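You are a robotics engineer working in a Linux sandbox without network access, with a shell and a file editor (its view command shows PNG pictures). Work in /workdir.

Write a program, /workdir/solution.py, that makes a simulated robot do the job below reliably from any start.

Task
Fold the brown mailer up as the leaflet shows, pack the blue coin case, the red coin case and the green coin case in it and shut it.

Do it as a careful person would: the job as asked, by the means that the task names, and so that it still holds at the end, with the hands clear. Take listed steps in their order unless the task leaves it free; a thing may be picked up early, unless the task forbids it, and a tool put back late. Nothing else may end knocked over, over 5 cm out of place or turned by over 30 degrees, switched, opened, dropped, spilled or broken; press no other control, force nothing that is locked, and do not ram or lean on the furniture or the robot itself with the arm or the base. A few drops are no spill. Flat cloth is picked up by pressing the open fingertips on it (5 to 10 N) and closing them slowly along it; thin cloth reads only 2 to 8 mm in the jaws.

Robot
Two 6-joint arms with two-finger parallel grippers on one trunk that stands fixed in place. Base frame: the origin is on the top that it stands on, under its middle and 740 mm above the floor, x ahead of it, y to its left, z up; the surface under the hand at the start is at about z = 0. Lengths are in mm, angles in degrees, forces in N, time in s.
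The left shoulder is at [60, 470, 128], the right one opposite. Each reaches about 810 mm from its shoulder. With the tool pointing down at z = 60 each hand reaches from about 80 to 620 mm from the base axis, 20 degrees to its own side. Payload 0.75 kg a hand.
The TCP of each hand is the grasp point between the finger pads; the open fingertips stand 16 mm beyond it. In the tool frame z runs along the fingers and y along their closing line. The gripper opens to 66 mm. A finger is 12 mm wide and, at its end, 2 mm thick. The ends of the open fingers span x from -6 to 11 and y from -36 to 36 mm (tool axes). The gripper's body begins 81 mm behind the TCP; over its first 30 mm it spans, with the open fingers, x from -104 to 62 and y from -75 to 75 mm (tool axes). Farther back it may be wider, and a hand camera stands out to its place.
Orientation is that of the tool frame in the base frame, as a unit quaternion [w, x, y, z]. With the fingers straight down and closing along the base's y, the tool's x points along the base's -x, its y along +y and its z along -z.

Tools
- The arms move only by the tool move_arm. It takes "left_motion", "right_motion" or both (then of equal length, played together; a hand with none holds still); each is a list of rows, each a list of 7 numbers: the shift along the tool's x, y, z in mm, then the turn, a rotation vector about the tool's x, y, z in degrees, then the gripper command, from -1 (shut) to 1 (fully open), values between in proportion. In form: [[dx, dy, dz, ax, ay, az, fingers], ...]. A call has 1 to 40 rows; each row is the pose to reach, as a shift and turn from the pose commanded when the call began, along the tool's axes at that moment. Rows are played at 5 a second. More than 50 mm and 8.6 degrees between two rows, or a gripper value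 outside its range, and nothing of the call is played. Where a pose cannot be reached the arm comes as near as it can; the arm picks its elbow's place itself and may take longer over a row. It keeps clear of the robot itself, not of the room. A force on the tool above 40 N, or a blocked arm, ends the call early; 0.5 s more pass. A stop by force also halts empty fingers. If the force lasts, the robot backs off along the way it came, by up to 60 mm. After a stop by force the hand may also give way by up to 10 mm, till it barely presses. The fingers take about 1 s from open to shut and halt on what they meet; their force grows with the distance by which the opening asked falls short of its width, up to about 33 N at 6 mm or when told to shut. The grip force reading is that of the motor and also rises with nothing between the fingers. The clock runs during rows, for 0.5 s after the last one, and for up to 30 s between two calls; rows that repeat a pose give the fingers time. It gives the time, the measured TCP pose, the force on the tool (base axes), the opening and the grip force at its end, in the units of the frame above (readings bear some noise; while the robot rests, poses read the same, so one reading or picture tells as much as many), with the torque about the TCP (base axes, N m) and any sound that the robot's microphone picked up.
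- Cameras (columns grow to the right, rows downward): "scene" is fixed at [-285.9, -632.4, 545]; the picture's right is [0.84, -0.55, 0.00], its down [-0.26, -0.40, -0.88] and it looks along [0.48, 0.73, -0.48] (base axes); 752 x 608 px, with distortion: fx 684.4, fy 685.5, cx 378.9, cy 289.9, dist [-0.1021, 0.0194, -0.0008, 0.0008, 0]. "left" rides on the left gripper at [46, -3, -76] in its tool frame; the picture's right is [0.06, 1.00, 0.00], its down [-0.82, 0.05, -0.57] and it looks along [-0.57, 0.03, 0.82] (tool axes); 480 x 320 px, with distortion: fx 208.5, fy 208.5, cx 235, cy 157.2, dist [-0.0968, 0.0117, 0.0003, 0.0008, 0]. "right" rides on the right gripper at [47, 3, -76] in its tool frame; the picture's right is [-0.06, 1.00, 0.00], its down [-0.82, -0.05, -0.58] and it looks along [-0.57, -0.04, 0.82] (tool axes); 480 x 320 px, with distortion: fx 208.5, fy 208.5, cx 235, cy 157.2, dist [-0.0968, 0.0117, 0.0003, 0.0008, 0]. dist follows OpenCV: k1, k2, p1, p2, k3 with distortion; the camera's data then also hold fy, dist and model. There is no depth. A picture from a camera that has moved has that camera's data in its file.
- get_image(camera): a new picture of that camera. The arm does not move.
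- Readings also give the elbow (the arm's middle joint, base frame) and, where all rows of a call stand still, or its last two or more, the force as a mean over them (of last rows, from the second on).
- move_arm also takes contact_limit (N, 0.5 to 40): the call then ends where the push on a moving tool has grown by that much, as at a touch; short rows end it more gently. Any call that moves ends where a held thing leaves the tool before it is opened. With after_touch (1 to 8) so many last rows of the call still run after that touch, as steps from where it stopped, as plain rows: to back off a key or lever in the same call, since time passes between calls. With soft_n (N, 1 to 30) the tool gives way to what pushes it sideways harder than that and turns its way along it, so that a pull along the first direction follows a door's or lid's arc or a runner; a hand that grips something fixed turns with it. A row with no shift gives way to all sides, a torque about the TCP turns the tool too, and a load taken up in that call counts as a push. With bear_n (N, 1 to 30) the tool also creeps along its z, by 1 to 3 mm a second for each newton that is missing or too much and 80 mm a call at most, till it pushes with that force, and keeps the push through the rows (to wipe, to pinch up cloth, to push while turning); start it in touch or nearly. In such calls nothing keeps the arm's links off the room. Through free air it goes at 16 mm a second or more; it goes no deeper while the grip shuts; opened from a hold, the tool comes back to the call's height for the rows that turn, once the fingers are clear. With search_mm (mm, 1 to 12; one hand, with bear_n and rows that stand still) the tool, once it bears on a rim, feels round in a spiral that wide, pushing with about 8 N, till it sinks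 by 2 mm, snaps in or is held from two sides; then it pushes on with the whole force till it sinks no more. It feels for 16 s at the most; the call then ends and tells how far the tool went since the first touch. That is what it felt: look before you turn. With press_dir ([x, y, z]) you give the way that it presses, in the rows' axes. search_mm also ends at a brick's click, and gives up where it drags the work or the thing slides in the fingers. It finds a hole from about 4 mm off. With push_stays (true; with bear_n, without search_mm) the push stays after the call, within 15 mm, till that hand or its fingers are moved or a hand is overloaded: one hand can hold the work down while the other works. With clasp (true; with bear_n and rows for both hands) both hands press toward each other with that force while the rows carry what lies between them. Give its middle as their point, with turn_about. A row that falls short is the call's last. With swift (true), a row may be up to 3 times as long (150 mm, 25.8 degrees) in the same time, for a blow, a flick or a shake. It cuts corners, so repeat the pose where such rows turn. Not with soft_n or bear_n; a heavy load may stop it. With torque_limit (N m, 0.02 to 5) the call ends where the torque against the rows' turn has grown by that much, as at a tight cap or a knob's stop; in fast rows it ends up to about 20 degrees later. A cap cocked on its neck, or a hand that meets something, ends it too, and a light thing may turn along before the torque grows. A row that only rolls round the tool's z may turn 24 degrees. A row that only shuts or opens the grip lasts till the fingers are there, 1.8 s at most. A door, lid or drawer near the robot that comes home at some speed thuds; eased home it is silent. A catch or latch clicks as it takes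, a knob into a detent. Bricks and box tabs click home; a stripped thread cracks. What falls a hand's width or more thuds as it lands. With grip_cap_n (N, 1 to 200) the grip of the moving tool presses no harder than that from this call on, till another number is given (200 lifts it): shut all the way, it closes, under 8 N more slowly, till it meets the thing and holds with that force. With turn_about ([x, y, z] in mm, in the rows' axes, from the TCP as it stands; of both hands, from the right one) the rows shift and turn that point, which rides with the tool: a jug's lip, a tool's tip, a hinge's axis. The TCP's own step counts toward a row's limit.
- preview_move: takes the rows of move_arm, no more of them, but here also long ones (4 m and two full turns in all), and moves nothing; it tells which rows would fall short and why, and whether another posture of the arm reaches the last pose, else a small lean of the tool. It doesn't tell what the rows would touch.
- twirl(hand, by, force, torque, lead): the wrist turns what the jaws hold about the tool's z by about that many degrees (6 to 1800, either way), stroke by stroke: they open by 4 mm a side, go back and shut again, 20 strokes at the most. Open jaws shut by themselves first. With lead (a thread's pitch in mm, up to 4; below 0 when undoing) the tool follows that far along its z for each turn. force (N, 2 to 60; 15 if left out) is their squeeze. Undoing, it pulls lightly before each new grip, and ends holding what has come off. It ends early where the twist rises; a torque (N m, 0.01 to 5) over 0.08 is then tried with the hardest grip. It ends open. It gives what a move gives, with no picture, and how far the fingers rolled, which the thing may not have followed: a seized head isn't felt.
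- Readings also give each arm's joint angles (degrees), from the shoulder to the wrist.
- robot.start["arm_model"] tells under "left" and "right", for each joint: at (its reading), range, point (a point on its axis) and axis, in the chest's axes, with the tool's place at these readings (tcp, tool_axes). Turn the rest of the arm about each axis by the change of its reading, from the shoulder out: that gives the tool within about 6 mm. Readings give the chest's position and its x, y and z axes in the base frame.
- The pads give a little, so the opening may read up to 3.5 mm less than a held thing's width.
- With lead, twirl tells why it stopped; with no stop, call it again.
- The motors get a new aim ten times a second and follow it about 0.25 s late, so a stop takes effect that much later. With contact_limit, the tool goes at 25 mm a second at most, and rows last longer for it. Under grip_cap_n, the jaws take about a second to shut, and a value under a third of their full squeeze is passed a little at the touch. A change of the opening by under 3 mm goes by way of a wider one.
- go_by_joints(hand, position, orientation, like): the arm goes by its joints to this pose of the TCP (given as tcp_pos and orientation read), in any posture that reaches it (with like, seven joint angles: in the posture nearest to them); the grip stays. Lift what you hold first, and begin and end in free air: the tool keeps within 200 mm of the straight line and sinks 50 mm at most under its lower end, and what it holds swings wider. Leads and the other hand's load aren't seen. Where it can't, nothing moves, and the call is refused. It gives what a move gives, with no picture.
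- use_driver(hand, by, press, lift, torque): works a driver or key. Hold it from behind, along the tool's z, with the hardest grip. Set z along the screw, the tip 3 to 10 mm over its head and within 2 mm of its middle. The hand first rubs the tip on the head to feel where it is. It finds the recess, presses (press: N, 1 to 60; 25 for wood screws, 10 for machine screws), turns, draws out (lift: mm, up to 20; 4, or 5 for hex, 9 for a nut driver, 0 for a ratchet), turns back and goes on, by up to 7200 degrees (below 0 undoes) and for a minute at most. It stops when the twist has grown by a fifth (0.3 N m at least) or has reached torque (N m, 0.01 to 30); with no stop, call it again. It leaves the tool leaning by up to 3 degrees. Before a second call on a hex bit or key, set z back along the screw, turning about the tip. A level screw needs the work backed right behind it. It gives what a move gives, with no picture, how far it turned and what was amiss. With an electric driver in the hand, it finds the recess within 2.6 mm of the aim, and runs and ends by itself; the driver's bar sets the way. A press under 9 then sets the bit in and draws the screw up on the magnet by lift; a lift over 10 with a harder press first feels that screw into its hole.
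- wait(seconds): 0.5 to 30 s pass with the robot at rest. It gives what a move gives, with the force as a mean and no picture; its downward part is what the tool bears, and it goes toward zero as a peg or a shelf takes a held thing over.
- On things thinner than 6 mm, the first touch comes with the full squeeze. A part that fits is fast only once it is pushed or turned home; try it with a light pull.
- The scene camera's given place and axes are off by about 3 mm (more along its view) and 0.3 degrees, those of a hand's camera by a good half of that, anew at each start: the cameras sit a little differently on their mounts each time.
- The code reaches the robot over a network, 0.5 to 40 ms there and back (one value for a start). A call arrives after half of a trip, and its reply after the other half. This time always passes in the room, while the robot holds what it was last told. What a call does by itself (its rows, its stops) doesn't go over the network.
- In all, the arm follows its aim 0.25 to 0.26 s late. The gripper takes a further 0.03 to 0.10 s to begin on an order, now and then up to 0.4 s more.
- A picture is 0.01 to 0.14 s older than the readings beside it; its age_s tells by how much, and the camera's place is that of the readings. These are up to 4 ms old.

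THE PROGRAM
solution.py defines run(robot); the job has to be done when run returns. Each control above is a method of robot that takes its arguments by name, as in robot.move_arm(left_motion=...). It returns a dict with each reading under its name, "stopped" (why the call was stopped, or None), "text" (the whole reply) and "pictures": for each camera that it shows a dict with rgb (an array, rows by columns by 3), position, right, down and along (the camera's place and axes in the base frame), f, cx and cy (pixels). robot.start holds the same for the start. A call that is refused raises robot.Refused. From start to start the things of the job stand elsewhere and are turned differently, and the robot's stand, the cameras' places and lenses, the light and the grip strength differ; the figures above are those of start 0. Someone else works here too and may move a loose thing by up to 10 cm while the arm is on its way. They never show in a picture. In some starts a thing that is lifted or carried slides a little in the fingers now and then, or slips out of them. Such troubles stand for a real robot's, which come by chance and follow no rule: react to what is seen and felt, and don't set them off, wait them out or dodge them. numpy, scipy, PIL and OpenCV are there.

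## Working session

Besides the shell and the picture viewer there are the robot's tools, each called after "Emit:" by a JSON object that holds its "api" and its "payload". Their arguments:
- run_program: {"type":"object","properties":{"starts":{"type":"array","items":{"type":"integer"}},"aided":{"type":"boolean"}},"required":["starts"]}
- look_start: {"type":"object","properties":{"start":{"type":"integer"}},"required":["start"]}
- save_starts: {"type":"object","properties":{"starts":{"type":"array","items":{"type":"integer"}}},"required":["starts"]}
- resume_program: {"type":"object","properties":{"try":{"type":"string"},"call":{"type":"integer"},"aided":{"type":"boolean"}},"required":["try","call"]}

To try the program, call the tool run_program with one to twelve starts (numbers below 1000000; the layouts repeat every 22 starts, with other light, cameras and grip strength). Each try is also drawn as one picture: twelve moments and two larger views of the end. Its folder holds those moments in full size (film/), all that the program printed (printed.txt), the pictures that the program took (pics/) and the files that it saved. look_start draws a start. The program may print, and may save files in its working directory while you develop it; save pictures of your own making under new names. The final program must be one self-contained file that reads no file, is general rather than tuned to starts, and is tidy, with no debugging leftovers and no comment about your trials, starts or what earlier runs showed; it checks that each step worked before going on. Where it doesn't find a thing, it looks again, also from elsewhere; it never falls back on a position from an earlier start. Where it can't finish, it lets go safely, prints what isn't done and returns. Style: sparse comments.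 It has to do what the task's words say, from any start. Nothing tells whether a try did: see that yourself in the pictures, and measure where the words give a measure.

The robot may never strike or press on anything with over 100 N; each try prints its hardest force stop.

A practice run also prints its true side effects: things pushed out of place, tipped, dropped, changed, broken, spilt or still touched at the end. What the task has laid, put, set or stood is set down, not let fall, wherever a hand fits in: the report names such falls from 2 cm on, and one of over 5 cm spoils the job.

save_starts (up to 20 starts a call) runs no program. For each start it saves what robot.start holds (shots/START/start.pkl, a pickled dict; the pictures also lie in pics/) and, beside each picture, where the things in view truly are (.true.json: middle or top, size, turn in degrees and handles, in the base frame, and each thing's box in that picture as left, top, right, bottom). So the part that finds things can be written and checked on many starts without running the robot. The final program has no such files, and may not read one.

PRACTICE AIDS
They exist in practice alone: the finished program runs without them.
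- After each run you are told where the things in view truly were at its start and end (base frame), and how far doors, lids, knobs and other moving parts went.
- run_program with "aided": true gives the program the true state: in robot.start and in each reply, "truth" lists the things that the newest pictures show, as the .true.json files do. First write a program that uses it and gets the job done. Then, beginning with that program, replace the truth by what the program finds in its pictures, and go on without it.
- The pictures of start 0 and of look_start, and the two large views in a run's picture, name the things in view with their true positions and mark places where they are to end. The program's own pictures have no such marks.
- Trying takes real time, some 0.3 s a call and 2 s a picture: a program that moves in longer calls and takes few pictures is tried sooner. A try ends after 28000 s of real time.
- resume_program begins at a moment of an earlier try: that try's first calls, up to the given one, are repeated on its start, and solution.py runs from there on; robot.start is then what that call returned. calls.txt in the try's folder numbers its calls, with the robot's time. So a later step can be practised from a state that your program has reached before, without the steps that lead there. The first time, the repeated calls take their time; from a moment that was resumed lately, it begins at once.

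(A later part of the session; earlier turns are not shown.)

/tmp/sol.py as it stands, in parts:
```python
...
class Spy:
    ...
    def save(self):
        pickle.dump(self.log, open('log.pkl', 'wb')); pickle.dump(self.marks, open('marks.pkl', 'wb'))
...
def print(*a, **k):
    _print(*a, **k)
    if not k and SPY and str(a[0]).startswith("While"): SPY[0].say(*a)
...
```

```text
truly, at the end (base frame, mm): brown mailer back wall middle [252.0, 105.0, 31.0], turned to 89.0 degrees (shut 90.0, open 0.0); brown mailer lid middle [201.0, 122.0, 60.0], turned to 90.8 degrees (shut 90.0, open 0.0); brown mailer tuck flap middle [150.0, 140.0, 34.0], turned to 88.3 degrees (shut 90.0, open 0.0); brown mailer front wall middle [145.0, 142.0, 30.0], turned to 87.7 degrees (shut 90.0, open 0.0); brown mailer right lid wing middle [174.0, 48.0, 39.0], turned to 97.1 degrees (shut 90.0, open 0.0); brown mailer right wall top middle [169.0, 38.0, 60.0], turned to 78.3 degrees (shut 90.0, open 0.0); brown mailer left wall top middle [228.0, 208.0, 60.0], turned to 80.2 degrees (shut 90.0, open 0.0); brown mailer right inner wall middle [170.0, 41.0, 32.0], turned to 100.9 degrees (shut 90.0, open 0.0); brown mailer right outer wall middle [168.0, 35.0, 31.0], turned to 89.6 degrees (shut 90.0, open 0.0); brown mailer left inner wall middle [227.0, 205.0, 32.0], turned to 99.0 degrees (shut 90.0, open 0.0); brown mailer right front ear middle [139.0, 49.0, 30.0], turned to 89.5 degrees (shut 90.0, open 0.0); brown mailer left outer wall middle [230.0, 211.0, 31.0], turned to 89.6 degrees (shut 90.0, open 0.0); red cloth middle [465.0, 188.0, 8.0], its own corners [[375.0, 362.0, 2.0], [353.0, 69.0, 1.0], [500.0, -12.0, 1.0], [534.0, 369.0, 2.0]], 46% lying open; grey goods tray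 middle [153.0, -144.0, 6.0], turned -88.0 degrees; brown tray middle [460.0, -180.0, 15.0], turned -90.0 degrees; leaflet middle [633.0, 167.0, 133.0], turned -90.0 degrees
truly, parts that move: brown mailer lid turns from 90 (shut) to 0 (open) degrees: 0.3 at the start, 0 to 90.8 on the way, 90.8 at the end; brown mailer tuck flap turns from 90 (shut) to 0 (open) degrees: 0.1 at the start, -1.2 to 112.4 on the way, 88.3 at the end; brown mailer right inner wall turns from 90 (shut) to 0 (open) degrees: -0 at the start, -0.1 to 119.1 on the way, 100.9 at the end; brown mailer right back ear turns from 90 (shut) to 0 (open) degrees: -0 at the start, -29.5 to 155 on the way, 89.5 at the end; brown mailer right lid wing turns from 90 (shut) to 0 (open) degrees: -0 at the start, -1.2 to 168.2 on the way, 97.1 at the end; brown mailer left lid wing turns from 90 (shut) to 0 (open) degrees: -0 at the start, -0 to 167.6 on the way, 96.5 at the end; brown mailer back wall turns from 90 (shut) to 0 (open) degrees: 0.2 at the start, 0 to 148.7 on the way, 89 at the end; brown mailer right wall top turns from 90 (shut) to 0 (open) degrees: -0 at the start, -0.1 to 92.3 on the way, 78.3 at the end
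The mailer is folded, packed and shut.

start 138: the program ran to its end; ended at 216 s after 170 calls; force stops 0; side effects: none; picture: runs/076_start138/film.png
truly, at the start (base frame, mm): brown mailer middle [57.0, 178.0, 2.0], turned -75.0 degrees; blue coin case middle [63.0, -183.0, 12.0], turned -89.0 degrees; brown mailer inside top [61.0, 179.0, 3.0], turned -75.0 degrees; red coin case middle [148.0, -186.0, 12.0], turned -97.0 degrees; green coin case middle [233.0, -189.0, 12.0], turned -86.0 degrees; red cloth middle [432.0, 130.0, 10.0], its own corners [[387.0, 323.0, 1.0], [374.0, -62.0, 1.0], [503.0, -63.0, 1.0], [478.0, 325.0, 2.0]], 41% lying open; brown mailer right lid wing middle [246.0, 122.0, 2.0], turned to 0.0 degrees (shut 90.0, open 0.0); brown tray middle [460.0, -230.0, 15.0], turned -90.0 degrees; brown mailer tuck flap middle [295.0, 243.0, 2.0], turned to -0.0 degrees (shut 90.0, open 0.0); brown mailer lid middle [219.0, 222.0, 2.0], turned to -0.0 degrees (shut 90.0, open 0.0); brown mailer right back ear middle [167.0, 90.0, 2.0], turned to 0.0 degrees (shut 90.0, open 0.0); grey goods tray middle [148.0, -186.0, 6.0], turned -92.0 degrees; brown mailer back wall middle [139.0, 200.0, 2.0], turned to -0.0 degrees (shut 90.0, open 0.0); leaflet middle [622.0, 152.0, 133.0], turned -94.0 degrees; brown mailer right wall top middle [98.0, 29.0, 2.0], turned to 0.0 degrees (shut 90.0, open 0.0); brown mailer right outer wall middle [89.0, 60.0, 2.0], turned to -0.0 degrees (shut 90.0, open 0.0)
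truly, at the end (base frame, mm): brown mailer middle [25.0, 217.0, 2.0], turned -76.0 degrees; blue coin case middle [63.0, -183.0, 12.0], turned -89.0 degrees; brown mailer inside top [29.0, 218.0, 3.0], turned -76.0 degrees; red coin case middle [148.0, -186.0, 12.0], turned -97.0 degrees; green coin case middle [233.0, -189.0, 12.0], turned -86.0 degrees; grey goods tray middle [148.0, -186.0, 6.0], turned -92.0 degrees; brown mailer back wall middle [108.0, 237.0, 2.0], turned to 0.0 degrees (shut 90.0, open 0.0); brown mailer left outer wall middle [-4.0, 336.0, 2.0], turned to 0.0 degrees (shut 90.0, open 0.0); brown mailer right inner wall middle [69.0, 35.0, 2.0], turned to 0.0 degrees (shut 90.0, open 0.0); brown mailer left back ear middle [79.0, 347.0, 2.0], turned to 0.3 degrees (shut 90.0, open 0.0); brown mailer front wall middle [-57.0, 197.0, 2.0], turned to 0.1 degrees (shut 90.0, open 0.0); brown mailer left wall top middle [-11.0, 367.0, 2.0], turned to -0.1 degrees (shut 90.0, open 0.0); brown mailer left front ear middle [-82.0, 308.0, 2.0], turned to 0.1 degrees (shut 90.0, open 0.0); brown tray middle [460.0, -230.0, 15.0], turned -90.0 degrees; brown mailer right wall top middle [62.0, 66.0, 2.0], turned to 0.0 degrees (shut 90.0, open 0.0); brown mailer left inner wall middle [-19.0, 398.0, 2.0], turned to -0.0 degrees (shut 90.0, open 0.0)
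truly, parts that move: brown mailer right lid wing turns from 90 (shut) to 0 (open) degrees: 0 at the start, 0 to 0 on the way, 0 at the end; brown mailer tuck flap turns from 90 (shut) to 0 (open) degrees: -0 at the start, -0 to -0 on the way, -0 at the end; brown mailer lid turns from 90 (shut) to 0 (open) degrees: -0 at the start, -0.1 to -0 on the way, -0 at the end; brown mailer right back ear turns from 90 (shut) to 0 (open) degrees: 0 at the start, 0 to 0 on the way, 0 at the end; brown mailer back wall turns from 90 (shut) to 0 (open) degrees: -0 at the start, -0 to 0.1 on the way, 0 at the end; brown mailer right wall top turns from 90 (shut) to 0 (open) degrees: 0 at the start, 0 to 0 on the way, 0 at the end; brown mailer right outer wall turns from 90 (shut) to 0 (open) degrees: -0 at the start, -0 to 0.3 on the way, 0.3 at the end; brown mailer left back ear turns from 90 (shut) to 0 (open) degrees: 0 at the start, 0 to 0.3 on the way, 0.3 at the end
Letting go: the right hand found nothing to press on.
Letting go: the right hand found nothing to press on.
Letting go: the right hand found nothing to press on.
Letting go: the right hand found nothing to press on.
Not done: front wall, back wall, right back ear, upright back wall, right front ear, right wall, left back ear, left front ear, left wall, blue coin case, red coin case, green coin case, left wing, right wing, tuck, shutting the lid, putting the tray back

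start 139: the program ran to its end; ended at 580 s after 386 calls; force stops 0; side effects: none; picture: runs/076_start139/film.png
truly, at the start (base frame, mm): brown mailer middle [127.0, 150.0, 2.0], turned -85.0 degrees; blue coin case middle [214.0, -195.0, 12.0], turned 118.0 degrees; red coin case middle [137.0, -232.0, 12.0], turned 110.0 degrees; green coin case middle [60.0, -268.0, 12.0], turned 121.0 degrees; brown mailer right lid wing middle [305.0, 63.0, 2.0], turned to -0.0 degrees (shut 90.0, open 0.0); red cloth middle [432.0, 130.0, 10.0], its own corners [[385.0, 322.0, 1.0], [374.0, -63.0, 1.0], [503.0, -63.0, 1.0], [478.0, 325.0, 2.0]], 41% lying open; ring light middle [465.0, -480.0, 126.0], turned -90.0 degrees; brown mailer tuck flap middle [373.0, 173.0, 3.0], turned to 0.1 degrees (shut 90.0, open 0.0); brown mailer lid middle [294.0, 166.0, 2.0], turned to 0.4 degrees (shut 90.0, open 0.0); brown mailer right back ear middle [221.0, 44.0, 2.0], turned to -0.0 degrees (shut 90.0, open 0.0); brown mailer back wall middle [212.0, 158.0, 2.0], turned to 0.2 degrees (shut 90.0, open 0.0); brown tray middle [460.0, -230.0, 15.0], turned -90.0 degrees; brown mailer right outer wall middle [139.0, 28.0, 2.0], turned to 0.0 degrees (shut 90.0, open 0.0); brown mailer right wall top middle [142.0, -4.0, 2.0], turned to -0.0 degrees (shut 90.0, open 0.0); microphone middle [465.0, -580.0, 96.0], turned -90.0 degrees; brown mailer left lid wing middle [285.0, 269.0, 2.0], turned to -0.0 degrees (shut 90.0, open 0.0)
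truly, at the end (base frame, mm): brown mailer middle [201.0, 126.0, 2.0], turned -108.0 degrees; brown mailer back wall middle [256.0, 108.0, 31.0], turned to 86.4 degrees (shut 90.0, open 0.0); brown mailer lid middle [206.0, 124.0, 59.0], turned to 94.3 degrees (shut 90.0, open 0.0); brown mailer right back ear middle [204.0, 30.0, 31.0], turned to 89.5 degrees (shut 90.0, open 0.0); brown mailer tuck flap middle [153.0, 142.0, 33.0], turned to 84.5 degrees (shut 90.0, open 0.0); brown mailer front wall middle [147.0, 144.0, 30.0], turned to 86.7 degrees (shut 90.0, open 0.0); brown mailer right lid wing middle [181.0, 49.0, 38.0], turned to 96.9 degrees (shut 90.0, open 0.0); brown mailer right wall top middle [173.0, 40.0, 60.0], turned to 80.4 degrees (shut 90.0, open 0.0); brown mailer right inner wall middle [174.0, 44.0, 32.0], turned to 98.8 degrees (shut 90.0, open 0.0); brown mailer left wall top middle [230.0, 211.0, 60.0], turned to 80.5 degrees (shut 90.0, open 0.0); brown mailer right outer wall middle [172.0, 37.0, 31.0], turned to 89.6 degrees (shut 90.0, open 0.0); brown mailer right front ear middle [142.0, 51.0, 31.0], turned to 89.5 degrees (shut 90.0, open 0.0); brown mailer left inner wall middle [229.0, 208.0, 32.0], turned to 98.7 degrees (shut 90.0, open 0.0); brown mailer left outer wall middle [231.0, 214.0, 31.0], turned to 89.6 degrees (shut 90.0, open 0.0); red cloth middle [449.0, 129.0, 11.0], its own corners [[362.0, 298.0, 1.0], [371.0, -48.0, 1.0], [501.0, -63.0, 1.0], [491.0, 324.0, 2.0]], 44% lying open; leaflet middle [629.0, 137.0, 133.0], turned -90.0 degrees
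truly, parts that move: brown mailer right lid wing turns from 90 (shut) to 0 (open) degrees: -0 at the start, -0 to 167.5 on the way, 96.9 at the end; brown mailer tuck flap turns from 90 (shut) to 0 (open) degrees: 0.1 at the start, -0.3 to 109.7 on the way, 84.5 at the end; brown mailer lid turns from 90 (shut) to 0 (open) degrees: 0.4 at the start, 0 to 94.3 on the way, 94.3 at the end; brown mailer right back ear turns from 90 (shut) to 0 (open) degrees: -0 at the start, -27.9 to 153.3 on the way, 89.5 at the end; brown mailer back wall turns from 90 (shut) to 0 (open) degrees: 0.2 at the start, 0 to 148.1 on the way, 86.4 at the end; brown mailer right outer wall turns from 90 (shut) to 0 (open) degrees: 0 at the start, -0.1 to 90.6 on the way, 89.6 at the end; brown mailer right wall top turns from 90 (shut) to 0 (open) degrees: -0 at the start, -0.1 to 93 on the way, 80.4 at the end; brown mailer left lid wing turns from 90 (shut) to 0 (open) degrees: -0 at the start, -0 to 166.4 on the way, 96.1 at the end
The mailer is folded, packed and shut.

start 140: the program ran to its end; ended at 583 s after 368 calls; force stops 0; side effects: none; picture: runs/076_start140/film.png
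truly, at the start (base frame, mm): brown mailer middle [64.0, 169.0, 2.0], turned -109.0 degrees; blue coin case middle [147.0, -106.0, 12.0], turned -176.0 degrees; brown mailer inside top [68.0, 168.0, 3.0], turned -109.0 degrees; red coin case middle [148.0, -191.0, 12.0], turned 176.0 degrees; green coin case middle [149.0, -276.0, 12.0], turned -173.0 degrees; brown mailer tuck flap middle [298.0, 91.0, 2.0], turned to -0.0 degrees (shut 90.0, open 0.0); red cloth middle [432.0, 180.0, 10.0], its own corners [[387.0, 373.0, 1.0], [374.0, -13.0, 1.0], [503.0, -13.0, 1.0], [478.0, 375.0, 2.0]], 41% lying open; brown mailer lid middle [223.0, 116.0, 2.0], turned to -0.0 degrees (shut 90.0, open 0.0); brown mailer left lid wing middle [256.0, 213.0, 2.0], turned to 0.0 degrees (shut 90.0, open 0.0); brown tray middle [460.0, -180.0, 15.0], turned -90.0 degrees; brown mailer right lid wing middle [190.0, 18.0, 2.0], turned to 0.0 degrees (shut 90.0, open 0.0); brown mailer back wall middle [144.0, 142.0, 2.0], turned to -0.0 degrees (shut 90.0, open 0.0); grey goods tray middle [148.0, -191.0, 6.0], turned -179.0 degrees; brown mailer left back ear middle [179.0, 251.0, 2.0], turned to 0.0 degrees (shut 90.0, open 0.0); leaflet middle [621.0, 177.0, 133.0], turned -92.0 degrees; brown mailer right back ear middle [106.0, 34.0, 2.0], turned to 0.0 degrees (shut 90.0, open 0.0)
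truly, at the end (base frame, mm): brown mailer back wall middle [246.0, 110.0, 31.0], turned to 91.3 degrees (shut 90.0, open 0.0); brown mailer lid middle [196.0, 126.0, 74.0], turned to 72.7 degrees (shut 90.0, open 0.0); brown mailer tuck flap middle [144.0, 142.0, 64.0], turned to 100.6 degrees (shut 90.0, open 0.0); brown mailer front wall middle [139.0, 143.0, 30.0], turned to 87.4 degrees (shut 90.0, open 0.0); brown mailer right wall top middle [167.0, 41.0, 60.0], turned to 77.9 degrees (shut 90.0, open 0.0); brown mailer right lid wing middle [166.0, 52.0, 54.0], turned to 96.8 degrees (shut 90.0, open 0.0); brown mailer right inner wall middle [168.0, 44.0, 32.0], turned to 101.2 degrees (shut 90.0, open 0.0); brown mailer left wall top middle [220.0, 213.0, 60.0], turned to 80.0 degrees (shut 90.0, open 0.0); brown mailer right outer wall middle [166.0, 37.0, 31.0], turned to 89.6 degrees (shut 90.0, open 0.0); brown mailer right front ear middle [136.0, 50.0, 30.0], turned to 89.5 degrees (shut 90.0, open 0.0); brown mailer left inner wall middle [219.0, 209.0, 32.0], turned to 99.2 degrees (shut 90.0, open 0.0); brown mailer left outer wall middle [221.0, 216.0, 31.0], turned to 89.6 degrees (shut 90.0, open 0.0); red cloth middle [432.0, 180.0, 10.0], its own corners [[387.0, 373.0, 1.0], [374.0, -13.0, 1.0], [503.0, -13.0, 1.0], [478.0, 375.0, 2.0]], 41% lying open; brown tray middle [460.0, -180.0, 15.0], turned -90.0 degrees; grey goods tray middle [148.0, -191.0, 6.0], turned -179.0 degrees; leaflet middle [621.0, 177.0, 133.0], turned -92.0 degrees
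truly, parts that move: brown mailer tuck flap turns from 90 (shut) to 0 (open) degrees: -0 at the start, -0.5 to 116.8 on the way, 100.6 at the end; brown mailer lid turns from 90 (shut) to 0 (open) degrees: -0 at the start, -0 to 73.5 on the way, 72.7 at the end; brown mailer left lid wing turns from 90 (shut) to 0 (open) degrees: 0 at the start, 0 to 167.8 on the way, 96.6 at the end; brown mailer right lid wing turns from 90 (shut) to 0 (open) degrees: 0 at the start, 0 to 167.4 on the way, 96.8 at the end; brown mailer back wall turns from 90 (shut) to 0 (open) degrees: -0 at the start, -0 to 148 on the way, 91.3 at the end; brown mailer left back ear turns from 90 (shut) to 0 (open) degrees: 0 at the start, -11.7 to 163.3 on the way, 89.6 at the end; brown mailer right back ear turns from 90 (shut) to 0 (open) degrees: 0 at the start, -27.8 to 154.6 on the way, 89.5 at the end; brown mailer left outer wall turns from 90 (shut) to 0 (open) degrees: -0 at the start, -0 to 90.6 on the way, 89.6 at the end
Letting go: the crease is not folded far enough.
The mailer is folded, packed and shut.

start 141: the program ran to its end; ended at 578 s after 371 calls; force stops 0; side effects: none; picture: runs/076_start141/film.png
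truly, at the start (base frame, mm): brown mailer middle [106.0, 166.0, 2.0], turned -75.0 degrees; blue coin case middle [59.0, -151.0, 12.0], turned -88.0 degrees; red coin case middle [144.0, -153.0, 12.0], turned -96.0 degrees; green coin case middle [229.0, -154.0, 12.0], turned -85.0 degrees; brown mailer right lid wing middle [294.0, 109.0, 2.0], turned to 0.0 degrees (shut 90.0, open 0.0); brown mailer lid middle [268.0, 208.0, 2.0], turned to -0.0 degrees (shut 90.0, open 0.0); brown mailer tuck flap middle [344.0, 228.0, 2.0], turned to -0.0 degrees (shut 90.0, open 0.0); grey goods tray middle [144.0, -153.0, 6.0], turned -91.0 degrees; brown mailer right inner wall middle [152.0, -14.0, 2.0], turned to 0.0 degrees (shut 90.0, open 0.0); red cloth middle [432.0, 130.0, 10.0], its own corners [[387.0, 323.0, 1.0], [374.0, -62.0, 1.0], [503.0, -63.0, 1.0], [478.0, 325.0, 2.0]], 41% lying open; brown mailer back wall middle [187.0, 188.0, 2.0], turned to -0.0 degrees (shut 90.0, open 0.0); brown mailer right wall top middle [144.0, 16.0, 2.0], turned to 0.0 degrees (shut 90.0, open 0.0); brown mailer right back ear middle [215.0, 77.0, 2.0], turned to 0.0 degrees (shut 90.0, open 0.0); brown mailer left lid wing middle [242.0, 309.0, 2.0], turned to 0.0 degrees (shut 90.0, open 0.0); brown mailer right outer wall middle [136.0, 48.0, 2.0], turned to -0.0 degrees (shut 90.0, open 0.0); brown tray middle [460.0, -230.0, 15.0], turned -90.0 degrees
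truly, at the end (base frame, mm): brown mailer middle [201.0, 126.0, 2.0], turned -109.0 degrees; brown mailer back wall middle [255.0, 107.0, 31.0], turned to 86.3 degrees (shut 90.0, open 0.0); brown mailer lid middle [206.0, 124.0, 58.0], turned to 94.9 degrees (shut 90.0, open 0.0); brown mailer right back ear middle [202.0, 30.0, 31.0], turned to 89.5 degrees (shut 90.0, open 0.0); brown mailer tuck flap middle [153.0, 143.0, 32.0], turned to 83.9 degrees (shut 90.0, open 0.0); brown mailer front wall middle [147.0, 145.0, 30.0], turned to 86.5 degrees (shut 90.0, open 0.0); brown mailer right lid wing middle [179.0, 49.0, 37.0], turned to 95.5 degrees (shut 90.0, open 0.0); brown mailer right wall top middle [171.0, 41.0, 60.0], turned to 79.4 degrees (shut 90.0, open 0.0); brown mailer right inner wall middle [172.0, 45.0, 32.0], turned to 99.8 degrees (shut 90.0, open 0.0); brown mailer left wall top middle [231.0, 211.0, 60.0], turned to 80.2 degrees (shut 90.0, open 0.0); brown mailer right outer wall middle [170.0, 38.0, 31.0], turned to 89.6 degrees (shut 90.0, open 0.0); brown mailer right front ear middle [140.0, 52.0, 31.0], turned to 89.5 degrees (shut 90.0, open 0.0); brown mailer left inner wall middle [229.0, 208.0, 32.0], turned to 99.0 degrees (shut 90.0, open 0.0); brown mailer left outer wall middle [232.0, 214.0, 31.0], turned to 89.6 degrees (shut 90.0, open 0.0); red cloth middle [447.0, 130.0, 10.0], its own corners [[407.0, 312.0, 1.0], [367.0, -48.0, 1.0], [502.0, -63.0, 1.0], [498.0, 323.0, 2.0]], 38% lying open; grey goods tray middle [144.0, -153.0, 6.0], turned -91.0 degrees
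truly, parts that move: brown mailer right lid wing turns from 90 (shut) to 0 (open) degrees: 0 at the start, -0.3 to 172 on the way, 95.5 at the end; brown mailer lid turns from 90 (shut) to 0 (open) degrees: -0 at the start, -0.1 to 94.9 on the way, 94.9 at the end; brown mailer tuck flap turns from 90 (shut) to 0 (open) degrees: -0 at the start, -0 to 106.4 on the way, 83.9 at the end; brown mailer right inner wall turns from 90 (shut) to 0 (open) degrees: 0 at the start, 0 to 111.4 on the way, 99.8 at the end; brown mailer back wall turns from 90 (shut) to 0 (open) degrees: -0 at the start, -0 to 148 on the way, 86.3 at the end; brown mailer right wall top turns from 90 (shut) to 0 (open) degrees: 0 at the start, 0 to 92.4 on the way, 79.4 at the end; brown mailer right back ear turns from 90 (shut) to 0 (open) degrees: 0 at the start, -27.8 to 153.3 on the way, 89.5 at the end; brown mailer left lid wing turns from 90 (shut) to 0 (open) degrees: 0 at the start, 0 to 167.9 on the way, 96.8 at the end
The mailer is folded, packed and shut.

start 142: the program ran to its end; ended at 563 s after 360 calls; force stops 0; side effects: none; picture: runs/076_start142/film.png
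truly, at the start (base frame, mm): brown mailer middle [60.0, 206.0, 2.0], turned -62.0 degrees; blue coin case middle [221.0, -246.0, 12.0], turned 7.0 degrees; red coin case middle [215.0, -161.0, 12.0], turned -1.0 degrees; green coin case middle [209.0, -76.0, 12.0], turned 10.0 degrees; grey goods tray middle [215.0, -161.0, 6.0], turned 4.0 degrees; brown tray middle [460.0, -230.0, 15.0], turned -90.0 degrees; brown mailer right lid wing middle [257.0, 193.0, 2.0], turned to 0.0 degrees (shut 90.0, open 0.0); brown mailer right inner wall middle [147.0, 41.0, 2.0], turned to 0.0 degrees (shut 90.0, open 0.0); red cloth middle [432.0, 130.0, 10.0], its own corners [[387.0, 323.0, 1.0], [374.0, -62.0, 1.0], [503.0, -63.0, 1.0], [478.0, 325.0, 2.0]], 41% lying open; brown mailer right back ear middle [187.0, 144.0, 2.0], turned to 0.0 degrees (shut 90.0, open 0.0); brown mailer tuck flap middle [278.0, 321.0, 2.0], turned to -0.0 degrees (shut 90.0, open 0.0); brown mailer lid middle [208.0, 284.0, 2.0], turned to -0.0 degrees (shut 90.0, open 0.0); brown mailer right wall top middle [132.0, 69.0, 2.0], turned to 0.0 degrees (shut 90.0, open 0.0); brown mailer back wall middle [135.0, 245.0, 2.0], turned to -0.0 degrees (shut 90.0, open 0.0); full nickel tube middle [415.0, 413.0, 42.0], turned 90.0 degrees; brown mailer right outer wall middle [117.0, 98.0, 2.0], turned to -0.0 degrees (shut 90.0, open 0.0)
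truly, at the end (base frame, mm): brown mailer middle [205.0, 121.0, 2.0], turned -110.0 degrees; brown mailer back wall middle [259.0, 102.0, 31.0], turned to 87.3 degrees (shut 90.0, open 0.0); brown mailer lid middle [209.0, 120.0, 60.0], turned to 92.2 degrees (shut 90.0, open 0.0); brown mailer right back ear middle [205.0, 26.0, 30.0], turned to 89.5 degrees (shut 90.0, open 0.0); brown mailer tuck flap middle [157.0, 139.0, 35.0], turned to 86.7 degrees (shut 90.0, open 0.0); brown mailer front wall middle [152.0, 140.0, 30.0], turned to 88.0 degrees (shut 90.0, open 0.0); brown mailer right lid wing middle [182.0, 46.0, 39.0], turned to 97.0 degrees (shut 90.0, open 0.0); brown mailer right wall top middle [175.0, 36.0, 60.0], turned to 80.1 degrees (shut 90.0, open 0.0); brown mailer right inner wall middle [176.0, 40.0, 32.0], turned to 99.1 degrees (shut 90.0, open 0.0); brown mailer left wall top middle [235.0, 207.0, 60.0], turned to 80.8 degrees (shut 90.0, open 0.0); brown mailer right outer wall middle [174.0, 33.0, 31.0], turned to 89.6 degrees (shut 90.0, open 0.0); brown mailer right front ear middle [145.0, 47.0, 30.0], turned to 89.5 degrees (shut 90.0, open 0.0); brown mailer left inner wall middle [234.0, 203.0, 32.0], turned to 98.4 degrees (shut 90.0, open 0.0); red cloth middle [432.0, 130.0, 10.0], its own corners [[387.0, 323.0, 1.0], [374.0, -62.0, 1.0], [503.0, -63.0, 1.0], [478.0, 325.0, 2.0]], 41% lying open; brown mailer left outer wall middle [236.0, 210.0, 31.0], turned to 89.6 degrees (shut 90.0, open 0.0); grey goods tray middle [215.0, -160.0, 6.0], turned 4.0 degrees
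truly, parts that move: brown mailer right lid wing turns from 90 (shut) to 0 (open) degrees: 0 at the start, 0 to 167.6 on the way, 97 at the end; brown mailer right inner wall turns from 90 (shut) to 0 (open) degrees: 0 at the start, 0 to 119 on the way, 99.1 at the end; brown mailer right back ear turns from 90 (shut) to 0 (open) degrees: 0 at the start, -27.8 to 153.8 on the way, 89.5 at the end; brown mailer tuck flap turns from 90 (shut) to 0 (open) degrees: -0 at the start, -0.7 to 107.9 on the way, 86.7 at the end; brown mailer lid turns from 90 (shut) to 0 (open) degrees: -0 at the start, -0.1 to 92.2 on the way, 92.2 at the end; brown mailer right wall top turns from 90 (shut) to 0 (open) degrees: 0 at the start, 0 to 95.7 on the way, 80.1 at the end; brown mailer back wall turns from 90 (shut) to 0 (open) degrees: -0 at the start, -0 to 148.1 on the way, 87.3 at the end; brown mailer right outer wall turns from 90 (shut) to 0 (open) degrees: -0 at the start, -0.1 to 90.5 on the way, 89.6 at the end
Letting go: the green coin case is not where it was.
The mailer is folded, packed and shut.

start 143: the program ran to its end; ended at 570 s after 371 calls; force stops 0; side effects: none; picture: runs/076_start143/film.png
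truly, at the start (base frame, mm): brown mailer middle [106.0, 201.0, 2.0], turned -98.0 degrees; blue coin case middle [196.0, -172.0, 12.0], turned 132.0 degrees; red coin case middle [129.0, -225.0, 12.0], turned 124.0 degrees; green coin case middle [63.0, -278.0, 12.0], turned 135.0 degrees; brown mailer tuck flap middle [351.0, 168.0, 2.0], turned to -0.0 degrees (shut 90.0, open 0.0); brown mailer lid middle [272.0, 178.0, 2.0], turned to -0.0 degrees (shut 90.0, open 0.0); brown mailer right lid wing middle [259.0, 76.0, 2.0], turned to 0.0 degrees (shut 90.0, open 0.0); red cloth middle [432.0, 130.0, 10.0], its own corners [[387.0, 323.0, 1.0], [374.0, -63.0, 1.0], [503.0, -63.0, 1.0], [478.0, 325.0, 2.0]], 41% lying open; brown mailer back wall middle [190.0, 189.0, 2.0], turned to -0.0 degrees (shut 90.0, open 0.0); brown mailer left lid wing middle [287.0, 281.0, 2.0], turned to 0.0 degrees (shut 90.0, open 0.0); brown mailer right back ear middle [173.0, 76.0, 2.0], turned to 0.0 degrees (shut 90.0, open 0.0); grey goods tray middle [129.0, -225.0, 6.0], turned 129.0 degrees; brown tray middle [460.0, -230.0, 15.0], turned -90.0 degrees; brown mailer left back ear middle [204.0, 303.0, 2.0], turned to 0.0 degrees (shut 90.0, open 0.0); brown mailer right inner wall middle [81.0, 16.0, 2.0], turned to 0.0 degrees (shut 90.0, open 0.0); leaflet middle [623.0, 136.0, 133.0], turned -86.0 degrees
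truly, at the end (base frame, mm): brown mailer middle [194.0, 130.0, 2.0], turned -107.0 degrees; brown mailer back wall middle [246.0, 114.0, 31.0], turned to 91.3 degrees (shut 90.0, open 0.0); brown mailer lid middle [194.0, 130.0, 59.0], turned to 88.7 degrees (shut 90.0, open 0.0); brown mailer tuck flap middle [143.0, 146.0, 34.0], turned to 90.6 degrees (shut 90.0, open 0.0); brown mailer front wall middle [139.0, 147.0, 30.0], turned to 86.8 degrees (shut 90.0, open 0.0); brown mailer right wall top middle [167.0, 44.0, 60.0], turned to 77.8 degrees (shut 90.0, open 0.0); brown mailer right lid wing middle [170.0, 54.0, 38.0], turned to 96.1 degrees (shut 90.0, open 0.0); brown mailer left wall top middle [221.0, 216.0, 60.0], turned to 79.9 degrees (shut 90.0, open 0.0); brown mailer right inner wall middle [168.0, 48.0, 32.0], turned to 101.4 degrees (shut 90.0, open 0.0); brown mailer right outer wall middle [166.0, 41.0, 31.0], turned to 89.6 degrees (shut 90.0, open 0.0); brown mailer right front ear middle [136.0, 54.0, 31.0], turned to 89.5 degrees (shut 90.0, open 0.0); brown mailer left inner wall middle [220.0, 213.0, 32.0], turned to 99.3 degrees (shut 90.0, open 0.0); brown mailer left outer wall middle [222.0, 220.0, 31.0], turned to 89.6 degrees (shut 90.0, open 0.0); red cloth middle [444.0, 128.0, 10.0], its own corners [[360.0, 274.0, 2.0], [367.0, -50.0, 1.0], [502.0, -64.0, 1.0], [485.0, 324.0, 2.0]], 38% lying open; leaflet middle [623.0, 136.0, 133.0], turned -86.0 degrees; brown tray middle [460.0, -230.0, 15.0], turned -90.0 degrees
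truly, parts that move: brown mailer tuck flap turns from 90 (shut) to 0 (open) degrees: -0 at the start, -0.1 to 114.3 on the way, 90.6 at the end; brown mailer lid turns from 90 (shut) to 0 (open) degrees: -0 at the start, -0 to 88.7 on the way, 88.7 at the end; brown mailer right lid wing turns from 90 (shut) to 0 (open) degrees: 0 at the start, -1.5 to 167 on the way, 96.1 at the end; brown mailer back wall turns from 90 (shut) to 0 (open) degrees: -0 at the start, -0 to 148.4 on the way, 91.3 at the end; brown mailer left lid wing turns from 90 (shut) to 0 (open) degrees: 0 at the start, 0 to 168 on the way, 97 at the end; brown mailer right back ear turns from 90 (shut) to 0 (open) degrees: 0 at the start, -28.2 to 154 on the way, 89.5 at the end; brown mailer left back ear turns from 90 (shut) to 0 (open) degrees: 0 at the start, -12 to 165.6 on the way, 89.6 at the end; brown mailer right inner wall turns from 90 (shut) to 0 (open) degrees: 0 at the start, 0 to 117.8 on the way, 101.4 at the end
The mailer is folded, packed and shut.
```

```bash
cd /workdir; ls runs/076_start138 runs/076_start138/pics | head -80; sed -n 15,80p runs/076_start138/calls.txt | tr '\n' ';'; echo; tail -42 runs/076_start140/calls.txt | tr '\n' ';'; ls runs/076_start140/pics | tail -30; cat runs/076_start140/pics/$(ls runs/076_start140/pics | grep json | tail -1)
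```

```text
runs/076_start138:
calls.txt
film
film.png
pics
printed.txt
solution.py

runs/076_start138/pics:
000_left.json
000_left.png
000_right.json
000_right.png
000_scene.json
000_scene.png
004_left.json
004_left.png
007_left.json
007_left.png
010_right.json
010_right.png
013_right.json
013_right.png
016_right.json
016_right.png
019_right.json
019_right.png
023_left.json
023_left.png
025_left.json
025_left.png
028_left.json
028_left.png
036_left.json
036_left.png
074_left.json
074_left.png
078_left.json
078_left.png
115_left.json
115_left.png
119_left.json
119_left.png
154_left.json
154_left.png
158_left.json
158_left.png
165_left.json
165_left.png
15 25.9 s move_arm;16 25.9 s get_image;17 29.9 s move_arm;18 32.7 s move_arm;19 32.7 s get_image;20 34.8 s move_arm;21 34.8 s get_image;22 38.3 s move_arm;23 38.3 s get_image;24 40.3 s move_arm;25 41.1 s move_arm;26 41.8 s move_arm;27 42.5 s move_arm;28 43.2 s move_arm;29 44.5 s move_arm;30 44.5 s get_image;31 45.6 s move_arm;32 48.1 s move_arm;33 51.0 s move_arm;34 51.7 s move_arm;35 52.4 s move_arm;36 53.2 s move_arm;37 54.0 s move_arm;38 54.7 s move_arm;39 55.4 s move_arm;40 56.1 s move_arm;41 56.8 s move_arm;42 57.5 s move_arm;43 58.2 s move_arm;44 59.0 s move_arm;45 59.7 s move_arm;46 60.4 s move_arm;47 61.1 s move_arm;48 62.0 s move_arm;49 62.7 s move_arm;50 63.4 s move_arm;51 64.2 s move_arm;52 64.9 s move_arm;53 66.2 s move_arm;54 67.7 s move_arm;55 68.9 s move_arm;56 70.4 s move_arm;57 73.1 s move_arm;58 75.2 s go_by_joints;59 77.0 s move_arm;60 78.6 s go_by_joints;61 80.1 s move_arm;62 80.1 s get_image;63 86.1 s move_arm;64 88.8 s move_arm;65 88.9 s get_image;66 91.5 s move_arm;67 95.0 s move_arm;68 95.8 s move_arm;69 96.5 s move_arm;70 97.2 s move_arm;71 97.9 s move_arm;72 98.6 s move_arm;73 99.3 s move_arm;74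 100.0 s move_arm;75 100.8 s move_arm;76 101.5 s move_arm;77 102.2 s move_arm;78 102.9 s move_arm;79 103.6 s move_arm;80 104.3 s move_arm;
327 501.7 s get_image;328 503.3 s move_arm;329 505.0 s move_arm;330 508.8 s move_arm;331 511.3 s wait;332 513.0 s move_arm;333 515.5 s move_arm;334 515.5 s get_image;335 518.2 s move_arm;336 518.2 s get_image;337 518.2 s get_image;338 522.9 s move_arm;339 524.4 s move_arm;340 525.5 s move_arm;341 527.5 s move_arm;342 534.0 s wait;343 535.9 s move_arm;344 537.2 s move_arm;345 538.5 s move_arm;346 544.0 s wait;347 544.1 s get_image;348 544.1 s get_image;349 545.7 s move_arm;350 547.2 s move_arm;351 548.0 s move_arm;352 549.5 s move_arm;353 551.4 s move_arm;354 553.8 s go_by_joints;355 555.1 s move_arm;356 556.3 s go_by_joints;357 558.2 s move_arm;358 558.2 s get_image;359 566.6 s move_arm;360 569.1 s move_arm;361 571.4 s move_arm;362 571.4 s get_image;363 574.4 s move_arm;364 576.3 s move_arm;365 577.6 s move_arm;366 583.2 s wait;367 583.2 s get_image;368 583.2 s get_image;337_left.json
337_left.png
342_right.json
342_right.png
351_right.json
351_right.png
358_right.json
358_right.png
363_right.json
363_right.png
369_left.json
369_left.png
377_left.json
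377_left.png
379_left.json
379_left.png
380_right.json
380_right.png
391_left.json
391_left.png
392_right.json
392_right.png
402_left.json
402_left.png
407_right.json
407_right.png
412_left.json
412_left.png
413_right.json
413_right.png
{"position": [306.6, 39.1, 167.9], "right": [0.3331, 0.9068, 0.2587], "down": [0.9383, -0.2915, -0.1863], "along": [-0.0935, 0.3048, -0.9478], "f": 208.5, "cx": 235.0, "cy": 157.2, "fy": 208.5, "dist": [-0.0968, 0.0117, 0.0003, 0.0008, 0], "model": "radial", "age_s": 0.099}
```

View /workdir/runs/076_start138/film.png

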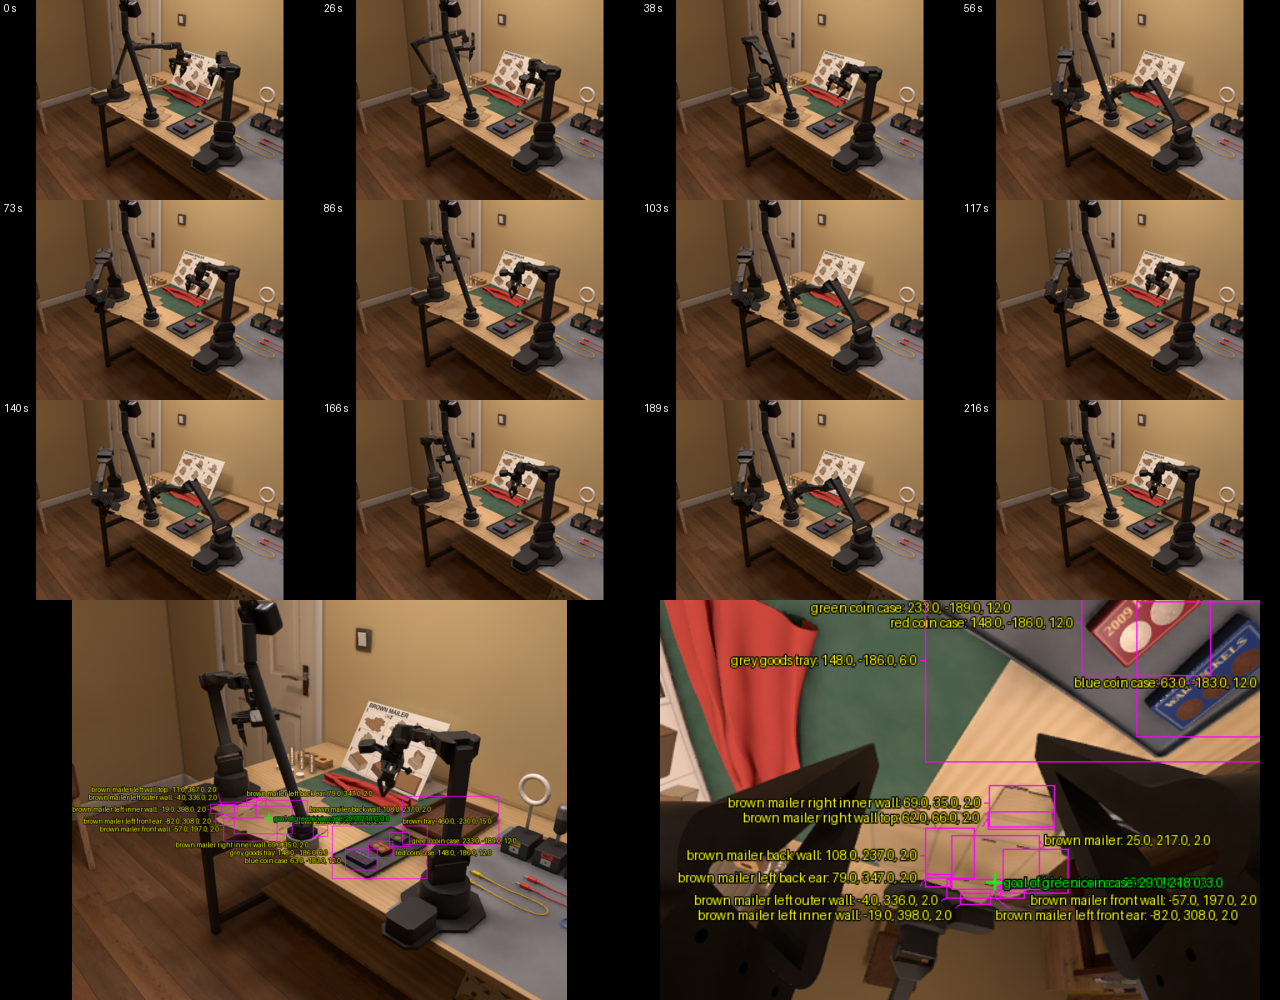

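```bash
cd /workdir; python3 - <<'E'
from PIL import Image
import glob
fs=sorted(glob.glob('runs/076_start140/pics/*.png'))[-7:]
print(fs)
ims=[Image.open(f).convert('RGB').resize((480,320)) for f in fs]
fl=sorted(glob.glob('runs/076_start140/film/*'))
print(fl)
W=Image.new('RGB',(1440,960))
for i,m in enumerate(ims): W.paste(m,(i%3*480,i//3*320))
W.save('v/a.png')
E
for d in runs/07[03]_*; do echo $d $(sed -n '/== front_wall/,/== back_wall/p' $d/notes.txt | grep "touch right" | tr -s ' '); done
```

```text
['runs/076_start140/pics/380_right.png', 'runs/076_start140/pics/391_left.png', 'runs/076_start140/pics/392_right.png', 'runs/076_start140/pics/402_left.png', 'runs/076_start140/pics/407_right.png', 'runs/076_start140/pics/412_left.png', 'runs/076_start140/pics/413_right.png']
['runs/076_start140/film/00_0s.png', 'runs/076_start140/film/01_26s.png', 'runs/076_start140/film/02_62s.png', 'runs/076_start140/film/03_87s.png', 'runs/076_start140/film/04_109s.png', 'runs/076_start140/film/05_163s.png', 'runs/076_start140/film/06_195s.png', 'runs/076_start140/film/07_276s.png', 'runs/076_start140/film/08_334s.png', 'runs/076_start140/film/09_391s.png', 'runs/076_start140/film/10_539s.png', 'runs/076_start140/film/11_583s.png']
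runs/070_start104 touch right 2.2 -4.0 [ 0.1 -1.1 9.1]
runs/070_start111 touch right -1.9 -7.0 [1.3 0.5 7.6]
runs/070_start115 touch right 2.3 -4.0 [2.8 3.7 7.2]
runs/070_start117 touch right -0.9 -4.0 [2. 3.2 7.2]
runs/070_start122 touch right 2.4 -5.5 [ 0.4 -2.6 8. ]
runs/070_start125 touch right 4.3 -14.5 [-3.1 -8.3 7. ] touch right 3.7 -4.0 [ 1.6 -0.6 7. ]
runs/070_start126 touch right 4.1 -4.0 [ 0.8 -3.8 7.3]
runs/070_start127 touch right 5.8 -7.0 [ 2.2 0.1 13.3] touch right 4.9 -2.5 [ 0.7 -2.3 7. ] touch right 4.0 -5.5 [ 1.3 0.3 10.7]
runs/070_start128 touch right 2.3 -4.0 [1.8 1.2 8.2]
runs/070_start78 touch right 3.0 -4.0 [ 0.6 -4. 8.1]
runs/070_start82 touch right 4.3 -2.5 [ 0.8 -3.9 7.3]
runs/070_start85 touch right 2.0 -4.0 [ 0.8 -1.6 7. ]
runs/073_start115 touch right 2.8 -4.0 [ 1.6 -3.9 8.1]
runs/073_start125 touch right 4.3 -5.5 [1.4 1.5 9.4]
runs/073_start128 touch right 2.4 -5.5 [0.6 1.1 9. ]
runs/073_start20 touch right 1.6 -4.0 [0.9 0.4 7.2]
runs/073_start21 touch right -1.5 -7.0 [-1.3 -7.6 7.1]
runs/073_start26 touch right 1.6 -5.5 [ 1.5 4.1 10. ]
runs/073_start42 touch right -0.0 -5.5 [ 0.4 -6.7 7.2]
runs/073_start85 touch right 1.8 -4.0 [0.9 1.4 7.3]
```

View /workdir/v/a.png

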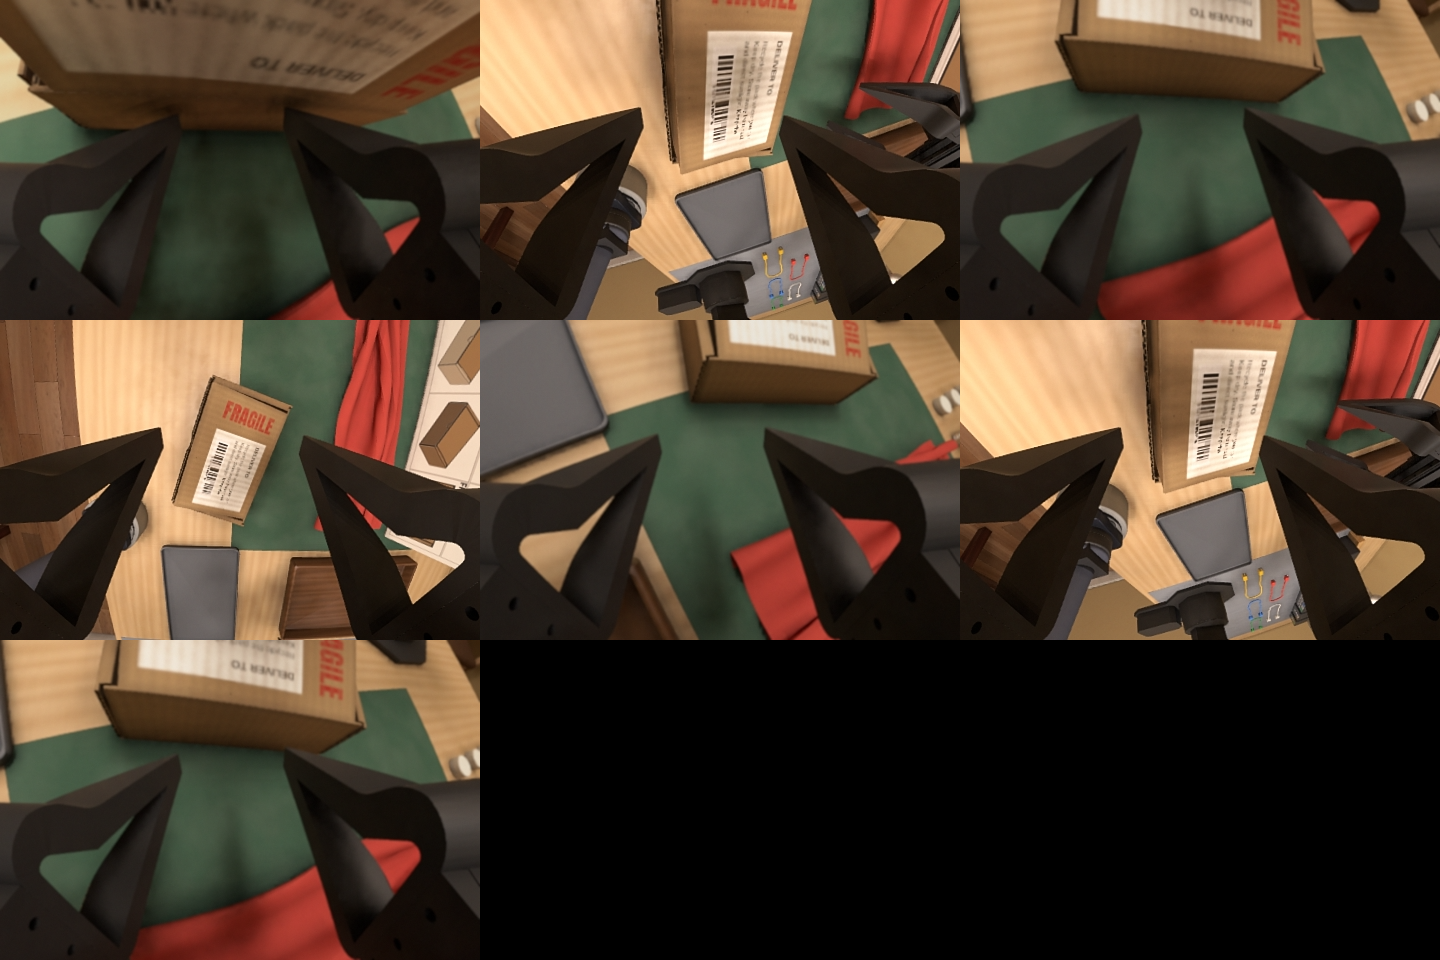

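View /workdir/runs/076_start140/film/10_539s.png

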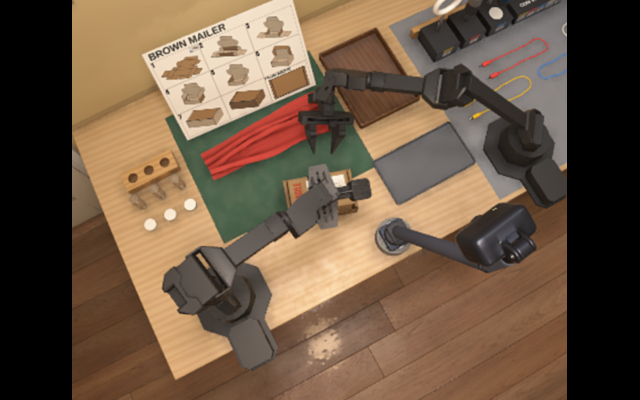

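```bash
cd /workdir; python3 - <<'E'
from PIL import Image, ImageDraw
import glob
fs=sorted(glob.glob('runs/076_start140/pics/*.png'))[-25:-7]
W=Image.new('RGB',(1600,1335))
for i,f in enumerate(fs):
    m=Image.open(f).convert('RGB').resize((400,267)); ImageDraw.Draw(m).text((3,3),f[-14:],fill='yellow'); W.paste(m,(i%4*400,i//4*267))
W.save('v/a.png')
E
```

```text
(no output)
```

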